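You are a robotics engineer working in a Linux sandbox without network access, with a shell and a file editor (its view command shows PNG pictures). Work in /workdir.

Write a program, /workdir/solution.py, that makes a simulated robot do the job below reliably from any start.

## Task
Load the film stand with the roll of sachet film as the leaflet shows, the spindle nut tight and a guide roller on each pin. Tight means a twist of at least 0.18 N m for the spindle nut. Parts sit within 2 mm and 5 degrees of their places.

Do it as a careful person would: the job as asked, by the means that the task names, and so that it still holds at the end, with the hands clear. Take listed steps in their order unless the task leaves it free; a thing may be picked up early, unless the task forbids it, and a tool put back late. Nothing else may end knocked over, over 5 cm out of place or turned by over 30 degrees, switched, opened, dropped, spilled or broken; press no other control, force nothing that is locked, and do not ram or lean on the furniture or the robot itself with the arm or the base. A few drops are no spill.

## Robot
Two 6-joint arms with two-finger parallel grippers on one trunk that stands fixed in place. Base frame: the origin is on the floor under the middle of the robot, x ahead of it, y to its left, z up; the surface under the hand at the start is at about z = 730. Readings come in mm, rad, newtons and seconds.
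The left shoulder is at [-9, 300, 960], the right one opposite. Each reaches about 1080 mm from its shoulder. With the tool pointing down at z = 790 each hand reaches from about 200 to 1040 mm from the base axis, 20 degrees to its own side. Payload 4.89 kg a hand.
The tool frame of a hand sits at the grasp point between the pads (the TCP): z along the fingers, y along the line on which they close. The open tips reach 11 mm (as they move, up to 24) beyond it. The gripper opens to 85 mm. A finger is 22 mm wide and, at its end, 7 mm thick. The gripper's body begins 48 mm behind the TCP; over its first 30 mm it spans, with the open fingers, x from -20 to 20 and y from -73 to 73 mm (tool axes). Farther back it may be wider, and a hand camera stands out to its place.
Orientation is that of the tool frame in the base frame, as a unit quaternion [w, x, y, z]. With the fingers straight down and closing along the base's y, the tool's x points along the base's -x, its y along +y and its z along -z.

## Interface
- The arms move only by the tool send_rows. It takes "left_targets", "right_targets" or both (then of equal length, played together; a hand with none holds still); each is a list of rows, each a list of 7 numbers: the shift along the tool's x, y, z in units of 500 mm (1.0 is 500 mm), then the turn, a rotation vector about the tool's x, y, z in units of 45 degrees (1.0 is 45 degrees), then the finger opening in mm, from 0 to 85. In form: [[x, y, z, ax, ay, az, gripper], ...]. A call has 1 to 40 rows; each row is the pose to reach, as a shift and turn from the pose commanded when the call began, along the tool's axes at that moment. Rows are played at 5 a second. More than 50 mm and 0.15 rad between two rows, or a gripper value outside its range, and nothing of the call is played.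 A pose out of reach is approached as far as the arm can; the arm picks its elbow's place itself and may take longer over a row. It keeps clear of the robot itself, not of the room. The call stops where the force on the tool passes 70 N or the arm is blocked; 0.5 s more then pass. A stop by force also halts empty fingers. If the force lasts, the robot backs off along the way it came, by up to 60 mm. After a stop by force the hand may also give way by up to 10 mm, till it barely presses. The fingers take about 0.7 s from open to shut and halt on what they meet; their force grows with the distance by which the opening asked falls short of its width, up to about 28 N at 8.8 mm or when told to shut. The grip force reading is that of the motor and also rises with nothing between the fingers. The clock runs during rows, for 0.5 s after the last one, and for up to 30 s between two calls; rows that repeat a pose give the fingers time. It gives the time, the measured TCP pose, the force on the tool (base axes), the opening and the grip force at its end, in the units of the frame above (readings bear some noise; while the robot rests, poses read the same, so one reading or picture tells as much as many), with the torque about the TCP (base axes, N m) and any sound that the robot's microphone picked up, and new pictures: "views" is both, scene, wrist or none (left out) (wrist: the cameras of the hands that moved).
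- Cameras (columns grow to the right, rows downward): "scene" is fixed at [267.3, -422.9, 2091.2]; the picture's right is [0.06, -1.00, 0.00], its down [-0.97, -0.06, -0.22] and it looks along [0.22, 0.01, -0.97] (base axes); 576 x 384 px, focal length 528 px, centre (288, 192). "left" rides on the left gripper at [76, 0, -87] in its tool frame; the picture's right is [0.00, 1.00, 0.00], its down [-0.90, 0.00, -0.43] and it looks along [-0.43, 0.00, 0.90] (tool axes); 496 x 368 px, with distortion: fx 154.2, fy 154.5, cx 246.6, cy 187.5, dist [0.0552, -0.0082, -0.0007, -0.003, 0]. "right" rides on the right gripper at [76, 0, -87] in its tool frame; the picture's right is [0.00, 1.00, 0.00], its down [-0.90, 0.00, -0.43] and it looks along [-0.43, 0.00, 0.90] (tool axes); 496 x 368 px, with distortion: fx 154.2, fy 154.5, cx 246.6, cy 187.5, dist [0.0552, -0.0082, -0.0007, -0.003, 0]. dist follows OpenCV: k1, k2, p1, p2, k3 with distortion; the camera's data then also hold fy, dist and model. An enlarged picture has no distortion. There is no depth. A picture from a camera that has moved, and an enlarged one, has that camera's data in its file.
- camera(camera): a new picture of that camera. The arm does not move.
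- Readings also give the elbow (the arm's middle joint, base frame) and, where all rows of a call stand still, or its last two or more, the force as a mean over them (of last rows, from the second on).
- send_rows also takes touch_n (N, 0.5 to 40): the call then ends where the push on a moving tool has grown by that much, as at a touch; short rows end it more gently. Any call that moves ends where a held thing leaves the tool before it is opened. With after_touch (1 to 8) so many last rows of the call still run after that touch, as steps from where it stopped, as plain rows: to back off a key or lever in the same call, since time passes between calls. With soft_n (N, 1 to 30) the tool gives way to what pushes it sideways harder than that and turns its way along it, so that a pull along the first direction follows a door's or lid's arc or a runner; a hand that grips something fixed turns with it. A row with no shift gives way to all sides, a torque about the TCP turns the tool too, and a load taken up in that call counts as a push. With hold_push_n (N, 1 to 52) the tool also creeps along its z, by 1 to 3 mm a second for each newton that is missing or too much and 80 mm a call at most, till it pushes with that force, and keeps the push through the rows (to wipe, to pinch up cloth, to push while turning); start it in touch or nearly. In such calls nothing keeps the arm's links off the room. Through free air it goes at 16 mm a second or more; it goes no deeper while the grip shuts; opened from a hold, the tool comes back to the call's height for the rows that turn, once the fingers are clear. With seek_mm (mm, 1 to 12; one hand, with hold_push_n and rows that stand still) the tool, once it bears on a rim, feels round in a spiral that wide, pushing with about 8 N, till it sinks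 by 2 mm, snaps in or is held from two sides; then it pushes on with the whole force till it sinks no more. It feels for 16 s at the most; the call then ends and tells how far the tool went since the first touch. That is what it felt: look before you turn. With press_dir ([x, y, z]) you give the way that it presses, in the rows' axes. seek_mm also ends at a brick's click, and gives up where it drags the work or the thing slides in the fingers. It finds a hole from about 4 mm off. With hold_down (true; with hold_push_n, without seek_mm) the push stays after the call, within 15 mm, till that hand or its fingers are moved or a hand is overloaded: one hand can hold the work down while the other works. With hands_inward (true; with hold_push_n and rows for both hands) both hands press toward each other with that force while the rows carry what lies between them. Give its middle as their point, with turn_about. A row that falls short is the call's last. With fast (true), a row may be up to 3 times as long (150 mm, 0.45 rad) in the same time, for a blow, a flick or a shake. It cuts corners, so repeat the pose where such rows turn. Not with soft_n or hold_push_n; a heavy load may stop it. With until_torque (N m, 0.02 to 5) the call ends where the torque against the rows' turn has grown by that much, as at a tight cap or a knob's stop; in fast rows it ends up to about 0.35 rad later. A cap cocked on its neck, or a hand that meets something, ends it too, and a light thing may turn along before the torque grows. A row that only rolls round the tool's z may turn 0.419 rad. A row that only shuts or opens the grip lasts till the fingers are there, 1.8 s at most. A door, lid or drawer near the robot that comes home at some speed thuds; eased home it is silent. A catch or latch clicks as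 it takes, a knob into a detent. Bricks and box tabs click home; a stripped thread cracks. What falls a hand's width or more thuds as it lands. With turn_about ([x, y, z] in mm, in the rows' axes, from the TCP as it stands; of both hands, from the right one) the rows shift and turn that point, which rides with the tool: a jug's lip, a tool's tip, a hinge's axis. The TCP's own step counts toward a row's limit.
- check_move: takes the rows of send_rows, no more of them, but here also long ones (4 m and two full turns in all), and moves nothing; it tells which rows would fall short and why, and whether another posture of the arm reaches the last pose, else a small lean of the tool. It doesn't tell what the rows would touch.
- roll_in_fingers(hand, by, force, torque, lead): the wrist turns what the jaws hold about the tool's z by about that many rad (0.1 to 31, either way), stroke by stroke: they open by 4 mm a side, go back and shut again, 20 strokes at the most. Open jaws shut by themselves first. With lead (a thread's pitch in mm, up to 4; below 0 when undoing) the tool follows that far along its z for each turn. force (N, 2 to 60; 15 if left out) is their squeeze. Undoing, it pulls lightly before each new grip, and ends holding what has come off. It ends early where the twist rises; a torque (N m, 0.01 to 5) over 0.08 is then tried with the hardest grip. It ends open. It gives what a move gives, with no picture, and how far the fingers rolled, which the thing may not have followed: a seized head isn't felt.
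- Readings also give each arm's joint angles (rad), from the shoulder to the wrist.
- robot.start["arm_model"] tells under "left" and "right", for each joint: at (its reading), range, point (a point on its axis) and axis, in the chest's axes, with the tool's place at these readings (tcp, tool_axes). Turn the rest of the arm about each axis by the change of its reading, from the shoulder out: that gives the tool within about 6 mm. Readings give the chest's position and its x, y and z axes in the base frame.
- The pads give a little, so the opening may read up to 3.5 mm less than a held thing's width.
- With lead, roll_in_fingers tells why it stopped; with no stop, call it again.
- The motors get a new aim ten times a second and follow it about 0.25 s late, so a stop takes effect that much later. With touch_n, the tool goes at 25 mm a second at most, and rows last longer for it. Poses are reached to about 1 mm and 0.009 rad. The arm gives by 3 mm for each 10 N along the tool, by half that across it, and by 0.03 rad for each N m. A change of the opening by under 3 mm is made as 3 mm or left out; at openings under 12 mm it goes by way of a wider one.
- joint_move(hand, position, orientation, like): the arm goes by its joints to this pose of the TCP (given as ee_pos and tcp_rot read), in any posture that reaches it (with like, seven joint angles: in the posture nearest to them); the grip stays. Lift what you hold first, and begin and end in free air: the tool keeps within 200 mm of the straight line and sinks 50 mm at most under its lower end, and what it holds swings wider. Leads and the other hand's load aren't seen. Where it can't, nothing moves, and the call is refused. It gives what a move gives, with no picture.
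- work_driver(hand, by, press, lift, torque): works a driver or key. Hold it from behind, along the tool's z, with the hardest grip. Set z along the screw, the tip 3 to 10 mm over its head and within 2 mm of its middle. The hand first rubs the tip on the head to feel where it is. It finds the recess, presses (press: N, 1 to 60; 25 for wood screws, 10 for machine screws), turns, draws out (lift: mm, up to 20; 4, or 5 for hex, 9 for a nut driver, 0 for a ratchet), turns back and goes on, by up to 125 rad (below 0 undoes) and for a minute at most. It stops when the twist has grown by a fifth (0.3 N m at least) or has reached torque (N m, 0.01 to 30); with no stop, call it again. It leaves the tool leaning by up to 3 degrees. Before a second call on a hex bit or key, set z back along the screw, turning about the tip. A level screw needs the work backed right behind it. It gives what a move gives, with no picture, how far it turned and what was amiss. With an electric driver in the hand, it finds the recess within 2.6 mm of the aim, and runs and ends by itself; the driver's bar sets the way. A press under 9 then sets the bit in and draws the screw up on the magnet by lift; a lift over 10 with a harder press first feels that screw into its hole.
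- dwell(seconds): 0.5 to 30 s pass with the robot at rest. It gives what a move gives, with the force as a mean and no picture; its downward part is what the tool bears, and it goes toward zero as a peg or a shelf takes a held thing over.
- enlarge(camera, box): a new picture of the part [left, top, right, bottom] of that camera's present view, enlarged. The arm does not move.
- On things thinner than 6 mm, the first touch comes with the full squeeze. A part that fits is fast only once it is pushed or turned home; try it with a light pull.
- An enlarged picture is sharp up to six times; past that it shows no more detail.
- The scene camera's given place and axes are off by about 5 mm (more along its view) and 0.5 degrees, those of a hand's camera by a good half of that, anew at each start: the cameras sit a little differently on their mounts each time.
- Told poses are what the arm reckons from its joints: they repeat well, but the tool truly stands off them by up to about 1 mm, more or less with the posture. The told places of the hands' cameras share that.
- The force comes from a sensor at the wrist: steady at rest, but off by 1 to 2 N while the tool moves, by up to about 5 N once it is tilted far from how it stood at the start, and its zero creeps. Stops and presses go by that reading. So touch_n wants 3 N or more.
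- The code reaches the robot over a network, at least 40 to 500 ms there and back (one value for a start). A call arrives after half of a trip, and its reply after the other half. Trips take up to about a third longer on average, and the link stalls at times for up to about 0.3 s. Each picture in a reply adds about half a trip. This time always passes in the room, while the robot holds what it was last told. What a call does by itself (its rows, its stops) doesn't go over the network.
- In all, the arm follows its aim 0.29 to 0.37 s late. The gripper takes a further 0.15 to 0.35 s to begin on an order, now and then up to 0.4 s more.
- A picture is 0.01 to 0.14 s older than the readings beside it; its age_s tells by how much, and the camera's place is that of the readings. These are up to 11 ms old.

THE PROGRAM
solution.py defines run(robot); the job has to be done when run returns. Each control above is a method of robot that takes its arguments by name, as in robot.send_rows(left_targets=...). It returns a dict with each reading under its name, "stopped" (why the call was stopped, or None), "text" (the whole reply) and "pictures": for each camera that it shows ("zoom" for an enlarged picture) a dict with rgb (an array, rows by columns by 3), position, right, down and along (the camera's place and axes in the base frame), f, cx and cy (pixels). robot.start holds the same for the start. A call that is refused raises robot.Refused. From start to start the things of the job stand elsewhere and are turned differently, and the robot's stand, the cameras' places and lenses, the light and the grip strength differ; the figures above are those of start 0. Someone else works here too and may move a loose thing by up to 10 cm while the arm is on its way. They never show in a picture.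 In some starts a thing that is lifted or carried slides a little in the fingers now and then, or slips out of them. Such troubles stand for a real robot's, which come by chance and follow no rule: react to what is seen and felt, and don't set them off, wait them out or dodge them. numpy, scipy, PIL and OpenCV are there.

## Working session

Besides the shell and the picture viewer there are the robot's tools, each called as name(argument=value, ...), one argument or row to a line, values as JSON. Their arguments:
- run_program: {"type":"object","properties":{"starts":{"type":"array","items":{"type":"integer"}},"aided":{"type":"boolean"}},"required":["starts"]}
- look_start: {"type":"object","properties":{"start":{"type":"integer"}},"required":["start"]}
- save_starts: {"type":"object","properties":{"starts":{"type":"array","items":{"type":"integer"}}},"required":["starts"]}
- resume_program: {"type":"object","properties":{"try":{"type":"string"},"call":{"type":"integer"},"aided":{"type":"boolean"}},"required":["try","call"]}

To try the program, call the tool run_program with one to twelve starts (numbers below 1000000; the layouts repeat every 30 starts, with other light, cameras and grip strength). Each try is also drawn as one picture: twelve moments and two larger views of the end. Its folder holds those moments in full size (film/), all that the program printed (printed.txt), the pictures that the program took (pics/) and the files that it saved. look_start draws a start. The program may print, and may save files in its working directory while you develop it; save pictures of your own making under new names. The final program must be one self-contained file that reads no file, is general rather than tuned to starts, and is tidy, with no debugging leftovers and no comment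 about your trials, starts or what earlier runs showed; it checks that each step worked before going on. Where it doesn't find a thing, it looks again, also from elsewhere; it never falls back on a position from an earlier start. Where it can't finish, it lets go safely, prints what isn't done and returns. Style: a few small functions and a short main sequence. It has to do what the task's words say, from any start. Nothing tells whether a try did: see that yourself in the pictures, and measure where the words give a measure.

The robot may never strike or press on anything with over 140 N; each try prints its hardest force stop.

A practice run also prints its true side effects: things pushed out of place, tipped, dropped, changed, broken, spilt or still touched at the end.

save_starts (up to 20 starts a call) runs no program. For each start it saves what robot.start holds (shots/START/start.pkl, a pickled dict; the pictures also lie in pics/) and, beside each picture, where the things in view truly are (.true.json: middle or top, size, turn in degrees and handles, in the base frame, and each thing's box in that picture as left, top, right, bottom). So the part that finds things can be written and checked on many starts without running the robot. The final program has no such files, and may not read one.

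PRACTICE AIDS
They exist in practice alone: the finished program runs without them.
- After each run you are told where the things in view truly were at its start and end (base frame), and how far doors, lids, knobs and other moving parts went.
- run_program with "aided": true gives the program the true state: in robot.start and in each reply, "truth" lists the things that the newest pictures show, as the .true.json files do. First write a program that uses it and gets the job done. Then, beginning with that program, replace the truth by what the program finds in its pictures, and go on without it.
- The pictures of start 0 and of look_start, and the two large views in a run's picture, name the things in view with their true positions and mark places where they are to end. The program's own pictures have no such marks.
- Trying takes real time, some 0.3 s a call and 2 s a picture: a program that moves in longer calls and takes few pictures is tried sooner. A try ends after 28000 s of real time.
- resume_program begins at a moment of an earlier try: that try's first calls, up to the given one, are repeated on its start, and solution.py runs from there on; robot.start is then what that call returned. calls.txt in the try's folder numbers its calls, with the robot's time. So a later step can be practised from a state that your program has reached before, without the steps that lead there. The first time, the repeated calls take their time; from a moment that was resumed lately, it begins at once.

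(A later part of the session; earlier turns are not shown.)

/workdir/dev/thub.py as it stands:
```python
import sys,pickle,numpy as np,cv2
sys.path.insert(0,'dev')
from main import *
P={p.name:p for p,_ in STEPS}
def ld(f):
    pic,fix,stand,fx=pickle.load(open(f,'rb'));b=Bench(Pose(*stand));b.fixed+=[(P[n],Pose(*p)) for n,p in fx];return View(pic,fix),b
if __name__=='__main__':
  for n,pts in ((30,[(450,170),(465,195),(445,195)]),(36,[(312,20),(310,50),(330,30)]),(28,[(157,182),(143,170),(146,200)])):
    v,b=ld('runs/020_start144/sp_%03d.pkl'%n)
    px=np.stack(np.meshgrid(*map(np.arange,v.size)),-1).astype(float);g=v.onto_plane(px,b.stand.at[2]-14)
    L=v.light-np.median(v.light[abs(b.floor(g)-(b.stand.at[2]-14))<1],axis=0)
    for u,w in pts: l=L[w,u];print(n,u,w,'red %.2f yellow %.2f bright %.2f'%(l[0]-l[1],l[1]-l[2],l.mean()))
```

run_program(
  starts=[3003,3038,3071,3104,3136,3169,3202,3235,3268,3271,3305,3337],
)

```text
start 3003: the program ran to its end; ended at 553 s after 343 calls; force stops 0; side effects: none; picture: runs/047_start3003/film.png
truly, at the start (base frame, mm): cork brake ring middle [604.0, -546.0, 744.0], turned 56.0 degrees; flanged hub middle [658.0, -33.0, 750.0], turned -147.0 degrees; film roll middle [485.0, -629.0, 771.0], turned -137.0 degrees; clamping cone middle [543.0, -455.0, 750.0], turned -76.0 degrees; guide roller middle [761.0, -325.0, 771.0], turned 128.0 degrees; guide roller middle [417.0, -244.0, 740.0], turned 91.0 degrees; spindle nut middle [480.0, -443.0, 748.0], turned -71.0 degrees; film stand base middle [635.0, -410.0, 798.0], turned -90.0 degrees; film stand work board middle [625.0, -410.0, 741.0], turned -90.0 degrees
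truly, at the end (base frame, mm): cork brake ring middle [635.0, -375.0, 758.0], turned 11.0 degrees; flanged hub middle [635.0, -375.0, 772.0], turned -147.0 degrees; film roll middle [635.0, -376.0, 797.0], turned -136.0 degrees; clamping cone middle [635.0, -375.0, 827.0], turned -77.0 degrees; guide roller middle [609.0, -450.0, 785.0], turned 155.0 degrees; guide roller middle [657.0, -482.0, 785.0], turned 79.0 degrees; spindle nut middle [635.0, -375.0, 846.0], turned -171.0 degrees; film stand base middle [635.0, -410.0, 798.0], turned -90.0 degrees; film stand work board middle [625.0, -410.0, 741.0], turned -90.0 degrees; kitchen scale tare button middle [564.0, 395.0, 779.0], slid to -0.0 (shut 0.0, open 2.0); kitchen scale middle [650.0, 450.0, 769.0], turned -90.0 degrees
truly, parts that move: kitchen scale tare button slides from 0 (shut) to 2 (open) mm: -0 at the start, -0 to -0 on the way, -0 at the end
The film stand is loaded.

start 3038: the program ran to its end; ended at 709 s after 360 calls; force stops 0; side effects: none; picture: runs/047_start3038/film.png
truly, at the start (base frame, mm): cork brake ring middle [457.0, -396.0, 741.0], turned -154.0 degrees; flanged hub middle [600.0, -150.0, 750.0], turned 150.0 degrees; film roll middle [535.0, -362.0, 771.0], turned -66.0 degrees; clamping cone middle [583.0, -759.0, 750.0], turned 60.0 degrees; guide roller middle [742.0, -161.0, 771.0], turned 6.0 degrees; guide roller middle [569.0, -17.0, 771.0], turned 41.0 degrees; spindle nut middle [493.0, -606.0, 748.0], turned 41.0 degrees; film stand base middle [635.0, -410.0, 798.0], turned -90.0 degrees; film stand work board middle [625.0, -410.0, 741.0], turned -90.0 degrees
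truly, at the end (base frame, mm): cork brake ring middle [635.0, -375.0, 758.0], turned -151.0 degrees; flanged hub middle [635.0, -375.0, 772.0], turned 145.0 degrees; film roll middle [635.0, -375.0, 797.0], turned -66.0 degrees; clamping cone middle [635.0, -375.0, 827.0], turned 58.0 degrees; guide roller middle [657.0, -482.0, 785.0], turned 7.0 degrees; guide roller middle [609.0, -450.0, 785.0], turned 71.0 degrees; spindle nut middle [635.0, -375.0, 846.0], turned 18.0 degrees; film stand base middle [635.0, -410.0, 798.0], turned -90.0 degrees; film stand work board middle [625.0, -410.0, 741.0], turned -90.0 degrees; kitchen scale tare button middle [564.0, 395.0, 779.0], slid to -0.0 (shut 0.0, open 2.0); kitchen scale middle [650.0, 450.0, 769.0], turned -90.0 degrees
truly, parts that move: kitchen scale tare button slides from 0 (shut) to 2 (open) mm: -0 at the start, -0 to -0 on the way, -0 at the end
The film stand is loaded.

start 3071: the program ran to its end; ended at 350 s after 345 calls; force stops 0; side effects: none; picture: runs/047_start3071/film.png
truly, at the start (base frame, mm): cork brake ring middle [790.0, -189.0, 744.0], turned 1.0 degrees; flanged hub middle [919.0, -182.0, 750.0], turned 91.0 degrees; film roll middle [733.0, -398.0, 771.0], turned 64.0 degrees; clamping cone middle [934.0, -740.0, 750.0], turned 33.0 degrees; guide roller middle [873.0, -83.0, 771.0], turned 101.0 degrees; guide roller middle [808.0, -246.0, 771.0], turned 126.0 degrees; spindle nut middle [764.0, -470.0, 748.0], turned 42.0 degrees
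truly, at the end (base frame, mm): flanged hub middle [885.0, -425.0, 772.0], turned 91.0 degrees; film roll middle [885.0, -425.0, 797.0], turned 63.0 degrees; clamping cone middle [885.0, -425.0, 827.0], turned 33.0 degrees; guide roller middle [873.0, -83.0, 771.0], turned 101.0 degrees; guide roller middle [808.0, -246.0, 771.0], turned 126.0 degrees; spindle nut middle [764.0, -470.0, 748.0], turned 42.0 degrees; film stand base middle [885.0, -460.0, 798.0], turned -90.0 degrees; film stand work board middle [875.0, -460.0, 741.0], turned -90.0 degrees
truly, parts that move: kitchen scale tare button slides from 0 (shut) to 2 (open) mm: -0 at the start, -0 to -0 on the way, -0 at the end
Not done: spindle nut, guide roller, guide roller (a pose was out of reach).

start 3104: the program ran to its end; ended at 620 s after 349 calls; force stops 0; side effects: none; picture: runs/047_start3104/film.png
truly, at the start (base frame, mm): cork brake ring middle [583.0, -70.0, 744.0], turned 5.0 degrees; flanged hub middle [632.0, 15.0, 750.0], turned -101.0 degrees; film roll middle [590.0, -668.0, 771.0], turned 1.0 degrees; clamping cone middle [452.0, -327.0, 740.0], turned 127.0 degrees; guide roller middle [746.0, -236.0, 771.0], turned -118.0 degrees; guide roller middle [471.0, -43.0, 771.0], turned -17.0 degrees; spindle nut middle [710.0, -539.0, 748.0], turned -104.0 degrees; film stand base middle [635.0, -360.0, 798.0], turned -90.0 degrees; film stand work board middle [625.0, -360.0, 741.0], turned -90.0 degrees
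truly, at the end (base frame, mm): cork brake ring middle [635.0, -325.0, 758.0], turned 8.0 degrees; flanged hub middle [635.0, -325.0, 772.0], turned -102.0 degrees; film roll middle [635.0, -325.0, 797.0], turned 1.0 degrees; clamping cone middle [635.0, -325.0, 827.0], turned 127.0 degrees; guide roller middle [609.0, -400.0, 785.0], turned -88.0 degrees; guide roller middle [657.0, -432.0, 785.0], turned -17.0 degrees; spindle nut middle [635.0, -325.0, 846.0], turned -130.0 degrees; film stand base middle [635.0, -360.0, 798.0], turned -90.0 degrees; film stand work board middle [625.0, -360.0, 741.0], turned -90.0 degrees; kitchen scale tare button middle [564.0, 445.0, 779.0], slid to -0.0 (shut 0.0, open 2.0); kitchen scale middle [650.0, 500.0, 769.0], turned -90.0 degrees
truly, parts that move: kitchen scale tare button slides from 0 (shut) to 2 (open) mm: -0 at the start, -0 to -0 on the way, -0 at the end
The film stand is loaded.

start 3136: the program ran to its end; ended at 550 s after 315 calls; force stops 0; side effects: none; picture: runs/047_start3136/film.png
truly, at the start (base frame, mm): cork brake ring middle [469.0, -152.0, 744.0], turned -73.0 degrees; flanged hub middle [662.0, -144.0, 750.0], turned -36.0 degrees; film roll middle [499.0, -520.0, 771.0], turned -57.0 degrees; clamping cone middle [666.0, -667.0, 750.0], turned 80.0 degrees; guide roller middle [733.0, -181.0, 771.0], turned -30.0 degrees; guide roller middle [533.0, -30.0, 771.0], turned -21.0 degrees; spindle nut middle [529.0, -747.0, 748.0], turned 13.0 degrees; film stand base middle [635.0, -460.0, 798.0], turned -90.0 degrees; film stand work board middle [625.0, -460.0, 741.0], turned -90.0 degrees
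truly, at the end (base frame, mm): cork brake ring middle [635.0, -425.0, 758.0], turned -78.0 degrees; flanged hub middle [636.0, -425.0, 772.0], turned -32.0 degrees; film roll middle [636.0, -425.0, 797.0], turned -57.0 degrees; clamping cone middle [635.0, -425.0, 827.0], turned 80.0 degrees; guide roller middle [657.0, -532.0, 785.0], turned -30.0 degrees; guide roller middle [610.0, -500.0, 785.0], turned 9.0 degrees; spindle nut middle [635.0, -425.0, 846.0], turned -12.0 degrees; film stand base middle [635.0, -460.0, 798.0], turned -90.0 degrees; film stand work board middle [625.0, -460.0, 741.0], turned -90.0 degrees; kitchen scale tare button middle [564.0, 345.0, 779.0], slid to -0.0 (shut 0.0, open 2.0); kitchen scale middle [650.0, 400.0, 769.0], turned -90.0 degrees
truly, parts that move: kitchen scale tare button slides from 0 (shut) to 2 (open) mm: -0 at the start, -0 to -0 on the way, -0 at the end
The film stand is loaded.

start 3169: the program ran to its end; ended at 593 s after 311 calls; force stops 0; side effects: none; picture: runs/047_start3169/film.png
truly, at the start (base frame, mm): cork brake ring middle [477.0, -178.0, 744.0], turned 62.0 degrees; flanged hub middle [726.0, -242.0, 750.0], turned 164.0 degrees; film roll middle [468.0, -541.0, 771.0], turned 1.0 degrees; clamping cone middle [591.0, -575.0, 750.0], turned -121.0 degrees; guide roller middle [736.0, -128.0, 771.0], turned 162.0 degrees; guide roller middle [543.0, -115.0, 771.0], turned 10.0 degrees; spindle nut middle [730.0, -619.0, 748.0], turned -146.0 degrees; film stand base middle [635.0, -410.0, 798.0], turned -90.0 degrees; film stand work board middle [625.0, -410.0, 741.0], turned -90.0 degrees
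truly, at the end (base frame, mm): cork brake ring middle [635.0, -375.0, 758.0], turned 53.0 degrees; flanged hub middle [635.0, -375.0, 772.0], turned 169.0 degrees; film roll middle [636.0, -375.0, 797.0], turned 1.0 degrees; clamping cone middle [635.0, -375.0, 827.0], turned -122.0 degrees; guide roller middle [657.0, -482.0, 785.0], turned 161.0 degrees; guide roller middle [609.0, -450.0, 785.0], turned 40.0 degrees; spindle nut middle [635.0, -375.0, 846.0], turned -169.0 degrees; film stand base middle [635.0, -410.0, 798.0], turned -90.0 degrees; film stand work board middle [625.0, -410.0, 741.0], turned -90.0 degrees; kitchen scale tare button middle [564.0, 395.0, 779.0], slid to -0.0 (shut 0.0, open 2.0); kitchen scale middle [650.0, 450.0, 769.0], turned -90.0 degrees
truly, parts that move: kitchen scale tare button slides from 0 (shut) to 2 (open) mm: -0 at the start, -0 to -0 on the way, -0 at the end
The film stand is loaded.

start 3202: the program ran to its end; ended at 719 s after 412 calls; force stops 0; side effects: none; picture: runs/047_start3202/film.png
truly, at the start (base frame, mm): cork brake ring middle [553.0, -413.0, 744.0], turned 2.0 degrees; flanged hub middle [745.0, -253.0, 750.0], turned 122.0 degrees; film roll middle [537.0, -591.0, 771.0], turned -168.0 degrees; clamping cone middle [752.0, -555.0, 750.0], turned 16.0 degrees; guide roller middle [693.0, -16.0, 771.0], turned -21.0 degrees; guide roller middle [557.0, -223.0, 771.0], turned -83.0 degrees; spindle nut middle [456.0, -464.0, 742.0], turned -65.0 degrees; film stand base middle [635.0, -360.0, 798.0], turned -90.0 degrees; film stand work board middle [625.0, -360.0, 741.0], turned -90.0 degrees
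truly, at the end (base frame, mm): cork brake ring middle [636.0, -325.0, 758.0], turned 4.0 degrees; flanged hub middle [635.0, -325.0, 772.0], turned 123.0 degrees; film roll middle [635.0, -325.0, 797.0], turned -168.0 degrees; clamping cone middle [635.0, -325.0, 827.0], turned 14.0 degrees; guide roller middle [609.0, -400.0, 785.0], turned 9.0 degrees; guide roller middle [657.0, -432.0, 785.0], turned -82.0 degrees; spindle nut middle [635.0, -325.0, 846.0], turned -76.0 degrees; film stand base middle [635.0, -360.0, 798.0], turned -90.0 degrees; film stand work board middle [625.0, -360.0, 741.0], turned -90.0 degrees; kitchen scale tare button middle [564.0, 445.0, 779.0], slid to -0.0 (shut 0.0, open 2.0); kitchen scale middle [650.0, 500.0, 769.0], turned -90.0 degrees
truly, parts that move: kitchen scale tare button slides from 0 (shut) to 2 (open) mm: -0 at the start, -0 to -0 on the way, -0 at the end
The film stand is loaded.

start 3235: the program ran to its end; ended at 593 s after 311 calls; force stops 0; side effects: none; picture: runs/047_start3235/film.png
truly, at the start (base frame, mm): cork brake ring middle [594.0, -670.0, 744.0], turned 99.0 degrees; flanged hub middle [783.0, -350.0, 750.0], turned -164.0 degrees; film roll middle [500.0, -653.0, 768.0], turned -167.0 degrees; clamping cone middle [653.0, -850.0, 750.0], turned -55.0 degrees; guide roller middle [766.0, -214.0, 771.0], turned 23.0 degrees; guide roller middle [607.0, -213.0, 771.0], turned -172.0 degrees; spindle nut middle [811.0, -608.0, 748.0], turned 81.0 degrees; kitchen scale tare button middle [614.0, 295.0, 779.0], slid to -0.0 (shut 0.0, open 2.0); film stand base middle [685.0, -510.0, 798.0], turned -90.0 degrees; film stand work board middle [675.0, -510.0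, 741.0], turned -90.0 degrees
truly, at the end (base frame, mm): flanged hub middle [685.0, -475.0, 772.0], turned -166.0 degrees; film roll middle [685.0, -476.0, 797.0], turned -167.0 degrees; clamping cone middle [685.0, -476.0, 827.0], turned -56.0 degrees; guide roller middle [659.0, -551.0, 785.0], turned 53.0 degrees; guide roller middle [707.0, -582.0, 785.0], turned -172.0 degrees; spindle nut middle [685.0, -475.0, 846.0], turned 61.0 degrees; film stand base middle [685.0, -510.0, 798.0], turned -90.0 degrees; film stand work board middle [675.0, -510.0, 741.0], turned -90.0 degrees; kitchen scale tare button middle [614.0, 295.0, 779.0], slid to -0.0 (shut 0.0, open 2.0); kitchen scale middle [700.0, 350.0, 769.0], turned -90.0 degrees
truly, parts that move: kitchen scale tare button slides from 0 (shut) to 2 (open) mm: -0 at the start, -0 to -0 on the way, -0 at the end
The film stand is loaded.

start 3268: the program ran to its end; ended at 599 s after 309 calls; force stops 0; side effects: none; picture: runs/047_start3268/film.png
truly, at the start (base frame, mm): cork brake ring middle [558.0, -121.0, 744.0], turned 57.0 degrees; flanged hub middle [781.0, -135.0, 750.0], turned -102.0 degrees; film roll middle [555.0, -386.0, 771.0], turned -148.0 degrees; clamping cone middle [566.0, -503.0, 750.0], turned -11.0 degrees; guide roller middle [809.0, -355.0, 771.0], turned -109.0 degrees; guide roller middle [474.0, -292.0, 740.0], turned 90.0 degrees; spindle nut middle [635.0, -769.0, 748.0], turned -54.0 degrees; film stand base middle [685.0, -410.0, 798.0], turned -90.0 degrees; film stand work board middle [675.0, -410.0, 741.0], turned -90.0 degrees
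truly, at the end (base frame, mm): cork brake ring middle [685.0, -375.0, 758.0], turned 55.0 degrees; flanged hub middle [685.0, -375.0, 772.0], turned -102.0 degrees; film roll middle [685.0, -375.0, 797.0], turned -148.0 degrees; clamping cone middle [685.0, -375.0, 827.0], turned -12.0 degrees; guide roller middle [659.0, -450.0, 785.0], turned -80.0 degrees; guide roller middle [707.0, -482.0, 785.0], turned -169.0 degrees; spindle nut middle [685.0, -375.0, 846.0], turned -76.0 degrees; film stand base middle [685.0, -410.0, 798.0], turned -90.0 degrees; film stand work board middle [675.0, -410.0, 741.0], turned -90.0 degrees; kitchen scale tare button middle [614.0, 395.0, 779.0], slid to -0.0 (shut 0.0, open 2.0)
truly, parts that move: kitchen scale tare button slides from 0 (shut) to 2 (open) mm: -0 at the start, -0 to -0 on the way, -0 at the end
The film stand is loaded.

start 3271: the program ran to its end; ended at 655 s after 359 calls; force stops 0; side effects: none; picture: runs/047_start3271/film.png
truly, at the start (base frame, mm): cork brake ring middle [523.0, -33.0, 744.0], turned 45.0 degrees; flanged hub middle [697.0, -61.0, 750.0], turned 45.0 degrees; film roll middle [790.0, -477.0, 771.0], turned -155.0 degrees; clamping cone middle [538.0, -415.0, 750.0], turned -24.0 degrees; guide roller middle [809.0, -372.0, 771.0], turned 120.0 degrees; guide roller middle [557.0, -202.0, 771.0], turned -6.0 degrees; spindle nut middle [696.0, -758.0, 748.0], turned -136.0 degrees; film stand base middle [685.0, -410.0, 798.0], turned -90.0 degrees; film stand work board middle [675.0, -410.0, 741.0], turned -90.0 degrees
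truly, at the end (base frame, mm): cork brake ring middle [685.0, -375.0, 758.0], turned 45.0 degrees; flanged hub middle [685.0, -375.0, 772.0], turned 62.0 degrees; film roll middle [686.0, -375.0, 797.0], turned -156.0 degrees; clamping cone middle [685.0, -375.0, 827.0], turned -32.0 degrees; guide roller middle [659.0, -450.0, 785.0], turned 146.0 degrees; guide roller middle [707.0, -482.0, 785.0], turned -6.0 degrees; spindle nut middle [685.0, -375.0, 846.0], turned -161.0 degrees; film stand base middle [685.0, -410.0, 798.0], turned -90.0 degrees; film stand work board middle [675.0, -410.0, 741.0], turned -90.0 degrees; kitchen scale tare button middle [614.0, 395.0, 779.0], slid to -0.0 (shut 0.0, open 2.0)
truly, parts that move: kitchen scale tare button slides from 0 (shut) to 2 (open) mm: -0 at the start, -0 to -0 on the way, -0 at the end
The film stand is loaded.

start 3305: the program ran to its end; ended at 542 s after 307 calls; force stops 0; side effects: none; picture: runs/047_start3305/film.png
truly, at the start (base frame, mm): cork brake ring middle [528.0, -121.0, 744.0], turned 90.0 degrees; flanged hub middle [709.0, -97.0, 750.0], turned 28.0 degrees; film roll middle [672.0, -577.0, 771.0], turned -147.0 degrees; clamping cone middle [717.0, -715.0, 750.0], turned -59.0 degrees; guide roller middle [790.0, -245.0, 771.0], turned -158.0 degrees; guide roller middle [561.0, -179.0, 771.0], turned -20.0 degrees; spindle nut middle [578.0, -618.0, 748.0], turned 47.0 degrees; film stand base middle [685.0, -410.0, 798.0], turned -90.0 degrees; film stand work board middle [675.0, -410.0, 741.0], turned -90.0 degrees
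truly, at the end (base frame, mm): cork brake ring middle [685.0, -375.0, 758.0], turned 100.0 degrees; flanged hub middle [685.0, -375.0, 772.0], turned 30.0 degrees; film roll middle [685.0, -375.0, 797.0], turned -146.0 degrees; clamping cone middle [685.0, -375.0, 827.0], turned -59.0 degrees; guide roller middle [707.0, -482.0, 785.0], turned -158.0 degrees; guide roller middle [659.0, -450.0, 785.0], turned 10.0 degrees; spindle nut middle [685.0, -375.0, 846.0], turned 25.0 degrees; film stand base middle [685.0, -410.0, 798.0], turned -90.0 degrees; film stand work board middle [675.0, -410.0, 741.0], turned -90.0 degrees; kitchen scale tare button middle [614.0, 395.0, 779.0], slid to -0.0 (shut 0.0, open 2.0)
truly, parts that move: kitchen scale tare button slides from 0 (shut) to 2 (open) mm: -0 at the start, -0 to -0 on the way, -0 at the end
The film stand is loaded.

start 3337: the program ran to its end; ended at 641 s after 377 calls; force stops 0; side effects: none; picture: runs/047_start3337/film.png
truly, at the start (base frame, mm): cork brake ring middle [543.0, 57.0, 744.0], turned 7.0 degrees; flanged hub middle [746.0, -275.0, 750.0], turned 114.0 degrees; film roll middle [554.0, -572.0, 771.0], turned -3.0 degrees; clamping cone middle [480.0, -550.0, 750.0], turned 75.0 degrees; guide roller middle [753.0, -98.0, 771.0], turned -90.0 degrees; guide roller middle [505.0, -252.0, 771.0], turned 99.0 degrees; spindle nut middle [707.0, -637.0, 748.0], turned -58.0 degrees; film stand base middle [635.0, -360.0, 798.0], turned -90.0 degrees; film stand work board middle [625.0, -360.0, 741.0], turned -90.0 degrees
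truly, at the end (base frame, mm): cork brake ring middle [635.0, -325.0, 758.0], turned 12.0 degrees; flanged hub middle [635.0, -325.0, 772.0], turned 124.0 degrees; film roll middle [635.0, -325.0, 797.0], turned -3.0 degrees; clamping cone middle [635.0, -325.0, 827.0], turned 75.0 degrees; guide roller middle [657.0, -432.0, 785.0], turned -110.0 degrees; guide roller middle [609.0, -400.0, 785.0], turned 129.0 degrees; spindle nut middle [635.0, -325.0, 846.0], turned -76.0 degrees; film stand base middle [635.0, -360.0, 798.0], turned -90.0 degrees; film stand work board middle [625.0, -360.0, 741.0], turned -90.0 degrees; kitchen scale tare button middle [564.0, 445.0, 779.0], slid to -0.0 (shut 0.0, open 2.0); kitchen scale middle [650.0, 500.0, 769.0], turned -90.0 degrees
truly, parts that move: kitchen scale tare button slides from 0 (shut) to 2 (open) mm: -0 at the start, -0 to -0 on the way, -0 at the end
The film stand is loaded.
```

```bash
cd /workdir && tail -130 runs/047_start3071/calls.txt | awk '{printf "%s:%s:%s ", $1,$2,substr($4,1,5)}'; echo; cat dev/main.py dev/wrap.py > solution.py
```

```text
216:237.6:check 217:239.1:send_ 218:240.2:send_ 219:240.3:enlar 220:240.9:enlar 221:241.2:check 222:241.4:check 223:243.8:send_ 224:244.9:send_ 225:245.0:enlar 226:245.7:check 227:245.8:check 228:248.3:send_ 229:250.3:send_ 230:250.4:enlar 231:251.4:check 232:251.5:check 233:255.6:send_ 234:256.9:send_ 235:257.0:enlar 236:257.6:check 237:257.8:check 238:260.0:send_ 239:261.2:send_ 240:261.3:enlar 241:261.7:check 242:261.8:check 243:264.4:send_ 244:265.5:send_ 245:265.6:enlar 246:266.1:check 247:266.2:check 248:268.7:send_ 249:268.9:enlar 250:269.7:check 251:269.8:check 252:269.9:check 253:272.0:send_ 254:273.2:send_ 255:273.3:enlar 256:274.3:check 257:274.4:check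 258:274.6:check 259:274.7:check 260:276.2:send_ 261:276.3:enlar 262:277.3:check 263:277.4:check 264:277.5:check 265:280.0:send_ 266:281.1:send_ 267:281.3:enlar 268:281.6:check 269:281.7:check 270:281.8:check 271:284.3:send_ 272:285.5:send_ 273:285.6:enlar 274:286.0:check 275:286.1:check 276:286.2:check 277:286.4:check 278:288.9:send_ 279:290.0:send_ 280:290.1:enlar 281:290.7:check 282:290.8:check 283:290.9:check 284:292.9:send_ 285:293.0:enlar 286:293.4:check 287:293.5:check 288:299.7:send_ 289:300.8:send_ 290:300.9:enlar 291:302.0:check 292:302.1:check 293:305.8:send_ 294:307.0:send_ 295:307.1:enlar 296:307.7:enlar 297:308.1:check 298:308.2:check 299:309.9:send_ 300:311.0:send_ 301:311.1:enlar 302:312.0:check 303:312.2:check 304:312.4:check 305:315.0:send_ 306:316.1:send_ 307:316.2:enlar 308:317.1:check 309:317.2:check 310:317.4:check 311:321.5:send_ 312:322.6:send_ 313:322.8:enlar 314:323.1:check 315:323.2:check 316:325.1:send_ 317:326.2:send_ 318:326.5:enlar 319:326.9:check 320:327.0:check 321:329.5:send_ 322:330.6:send_ 323:330.8:enlar 324:331.6:check 325:331.7:check 326:333.8:send_ 327:335.0:send_ 328:335.1:enlar 329:336.2:check 330:336.4:check 331:338.1:send_ 332:339.3:send_ 333:339.4:enlar 334:340.3:enlar 335:340.7:check 336:340.8:check 337:340.9:check 338:341.1:check 339:341.2:check 340:341.5:check 341:343.6:send_ 342:345.9:send_ 343:346.0:enlar 344:348.3:send_ 345:349.6:send_ 
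```

run_program(
  starts=[3071],
)

```text
start 3071: the program ran to its end; ended at 751 s after 558 calls; force stops 0; side effects: none; picture: runs/048_start3071/film.png
truly, at the start (base frame, mm): cork brake ring middle [790.0, -189.0, 744.0], turned 1.0 degrees; flanged hub middle [919.0, -182.0, 750.0], turned 91.0 degrees; film roll middle [733.0, -398.0, 771.0], turned 64.0 degrees; clamping cone middle [934.0, -740.0, 750.0], turned 33.0 degrees; guide roller middle [873.0, -83.0, 771.0], turned 101.0 degrees; guide roller middle [808.0, -246.0, 771.0], turned 126.0 degrees; spindle nut middle [764.0, -470.0, 748.0], turned 42.0 degrees
truly, at the end (base frame, mm): flanged hub middle [885.0, -425.0, 772.0], turned 92.0 degrees; film roll middle [885.0, -425.0, 797.0], turned 64.0 degrees; clamping cone middle [885.0, -425.0, 827.0], turned 33.0 degrees; guide roller middle [859.0, -500.0, 785.0], turned 131.0 degrees; guide roller middle [907.0, -532.0, 785.0], turned 126.0 degrees; spindle nut middle [885.0, -425.0, 846.0], turned 19.0 degrees; film stand base middle [885.0, -460.0, 798.0], turned -90.0 degrees; film stand work board middle [875.0, -460.0, 741.0], turned -90.0 degrees
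truly, parts that move: kitchen scale tare button slides from 0 (shut) to 2 (open) mm: -0 at the start, -0 to -0 on the way, -0 at the end
The film stand is loaded.
```

```bash
cd /workdir && python3 dev/sum.py 048; sed -n '/on rod clamping/,$p' runs/048_start3071/log.txt | cut -c1-230 | head -60
```

```text
3071 | ring z-0.1, hub z0.1, roll z0., cone z-0.2, T(the spindle nut is no longer where it was seen@223), T(the spindle nut is no longer where it was seen@341), nut z8., tight, tight, roller z0.6, roller z0.7, 751s
[  208] on rod clamping cone [ 0.1  0.  -0.2] tilt 0.3
[  212]    survey#31 roller 1.01 [ 808 -244  770] t0; nut 0.62 [ 769 -471  753] t90
[  212]    fit#32 spindle nut None 
[  217]    survey#33 roller 1.01 [874 -81 770] t0; roller 0.99 [ 809 -245  770] t0
[  217]    fit#34 spindle nut [ 728.1 -140.3  761.1] tilt 82.8 agr 0.54 d [-1.2  5.   7.9]
[  217]    fit#35 spindle nut [ 727.2 -135.2  768.5] tilt 97.9 agr 0.61 d [-0.9  5.1  7.4]
[  217] grasp spindle nut [ 728.1 -140.3  761.1] tilt 82.8 tool z [0.13, -0.01, -0.99] y [-0.01, 1.0, -0.01] lean 90 held [ 2.  -0.  19.4] open 44.0 room 69.7 head 15.7
[  223]    fit#36 spindle nut None 
[  223] TROUBLE in pick : the spindle nut is no longer where it was seen
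[  230]    fit#37 spindle nut None 
[  230] on rod spindle nut None
[  235]    survey#38 nut 1.00 [ 764 -470  747] t0; roller 0.93 [ 807 -247  770] t0
[  238]    survey#39 roller 0.98 [ 808 -244  770] t0; nut 0.62 [ 769 -473  753] t90
[  238]    fit#40 spindle nut None 
[  244]    survey#41 roller 1.02 [873 -82 770] t0; roller 0.97 [ 808 -246  770] t0; roll 0.51 [1039 -267  770] t42
[  250]    survey#42 
[  256]    survey#43 nut 1.01 [ 764 -469  747] t0
[  261]    survey#44 nut 0.97 [ 765 -469  747] t0
[  265]    survey#45 roller 0.99 [ 811 -246  770] t0
[  270]    survey#46 roller 1.02 [875 -83 770] t0
[  275]    survey#47 
[  279]    survey#48 
[  284]    survey#49 
[  288]    survey#50 
[  296]    survey#51 roller 1.00 [875 -83 770] t0
[  302]    survey#52 roller 0.99 [ 808 -244  770] t0; nut 0.70 [ 768 -470  753] t90
[  302]    fit#53 spindle nut None 
[  308]    survey#54 roller 0.97 [ 808 -246  770] t0; nut 0.79 [ 766 -472  753] t90
[  313]    survey#55 roller 1.03 [874 -82 770] t0; roller 1.00 [ 809 -246  770] t0
[  318]    survey#56 
[  322]    survey#57 nut 0.98 [ 764 -469  747] t0
[  326]    survey#58 nut 1.00 [ 765 -469  747] t0; nut 0.81 [ 807 -246  753] t90; nut 0.63 [ 726 -133  754] t65
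[  331]    survey#59 nut 1.02 [ 765 -470  747] t0; roller 1.01 [873 -81 770] t0; roller 0.97 [ 809 -245  770] t0
[  335]    survey#60 roller 1.00 [874 -81 770] t0; roller 0.97 [ 809 -245  770] t0; nut 0.73 [730 -40 753] t90; nut 0.65 [ 730 -136  753] t90
[  335]    fit#61 spindle nut [ 728.  -134.5  761.6] tilt 97.9 agr 0.72 d [-2.   1.2  8.4]
[  335]    fit#62 spindle nut [ 727.9 -132.1  761.1] tilt 81.9 agr 0.46 d [-0.1  2.5 -0.5]
[  335] grasp spindle nut [ 728.  -134.5  761.6] tilt 97.9 tool z [0.8, 0.01, -0.6] y [-0.01, 1.0, 0.01] lean 45 held [-1.1  0.  20.4] open 44.0 room 43.4 head 10.2
[  341]    fit#63 spindle nut None 
[  341] TROUBLE in pick : the spindle nut is no longer where it was seen
[  348]    fit#64 spindle nut None 
[  348] on rod spindle nut None
[  353]    survey#65 roller 0.98 [ 808 -244  770] t0; nut 0.66 [ 769 -471  753] t90
[  353]    fit#66 spindle nut None 
[  358]    survey#67 roller 1.01 [874 -82 770] t0; roller 0.97 [ 810 -246  770] t0
[  358]    fit#68 spindle nut None 
[  364]    survey#69 nut 1.01 [ 764 -470  747] t0; roller 0.93 [ 807 -248  770] t0
[  369]    survey#70 roller 1.00 [874 -82 770] t0; roller 0.96 [ 808 -246  770] t0; roll 0.53 [1041 -266  770] t42
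[  376]    survey#71 
[  379]    survey#72 nut 1.00 [ 764 -469  747] t0
[  382]    survey#73 nut 0.97 [ 765 -469  747] t0
[  385]    survey#74 roller 0.98 [ 811 -245  770] t0; nut 0.66 [868 -82 753] t90; nut 0.62 [ 762 -461  754] t65
[  389]    survey#75 roller 1.01 [874 -82 770] t0; roller 1.00 [ 809 -246  770] t0
[  392]    survey#76 roller 1.02 [875 -83 770] t0
[  397]    survey#77 
[  402]    survey#78 
[  406]    survey#79 
[  410]    survey#80 
[  418]    survey#81 roller 1.00 [874 -83 770] t0
[  425]    survey#82 roller 0.97 [ 808 -244  770] t0; nut 0.77 [ 765 -470  754] t65
[  425]    fit#83 spindle nut [ 765.5 -469.7  747.5] tilt 8.9 agr 0.92 d [ 0.5  0.6 -6.1]
```

```bash
cd /workdir && python3 - <<'EOF'
import cv2,numpy as np,glob
ims=[cv2.resize(cv2.imread(glob.glob('runs/048_start3071/ov_%03d_*'%n)[0]),(496,368)) for n in (31,32,34,38,60,61)]
cv2.imwrite('dev/m.png',np.vstack([np.hstack(ims[:3]),np.hstack(ims[3:])]))
EOF
cat dev/showtint.py
```

```text
import sys,pickle,numpy as np,cv2
sys.path.insert(0,'dev')
from main import *
from thub import ld,P
T=[]
for a in sys.argv[1:]:
    f,name=a.split(':');v,b=ld(f);part=[p for n,p in P.items() if n.endswith(name)][0]
    im=(255*(v.rgb/255.)**.7).astype(np.uint8)[...,::-1].copy();m=tints(v,b)[part]
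    im2=im.copy();im2[m>0]=(255,0,255)
    out=[]
    for c in blobs(m):
        blob=cv2.drawContours(np.zeros_like(m),[c],0,1,-1);up=Pose(v.onto_plane(centroid(blob),b.stand.at[2]),np.eye(3))
        r=np.count_nonzero(blob)/max(np.count_nonzero(v.silhouette(part,up)),1)
        if r>.1: sc,g=match_blob(v,b,part,blob);out.append((round(r,2),round(sc,2),g[0].at.round().tolist(),round(angle(g[0].axis,UP))))
    print(a,out)
    T.append(np.hstack([im,im2]))
while len(T)%2:T.append(0*T[0])
cv2.imwrite('dev/m.png',np.vstack([np.hstack(T[i:i+2]) for i in range(0,len(T),2)]))
```

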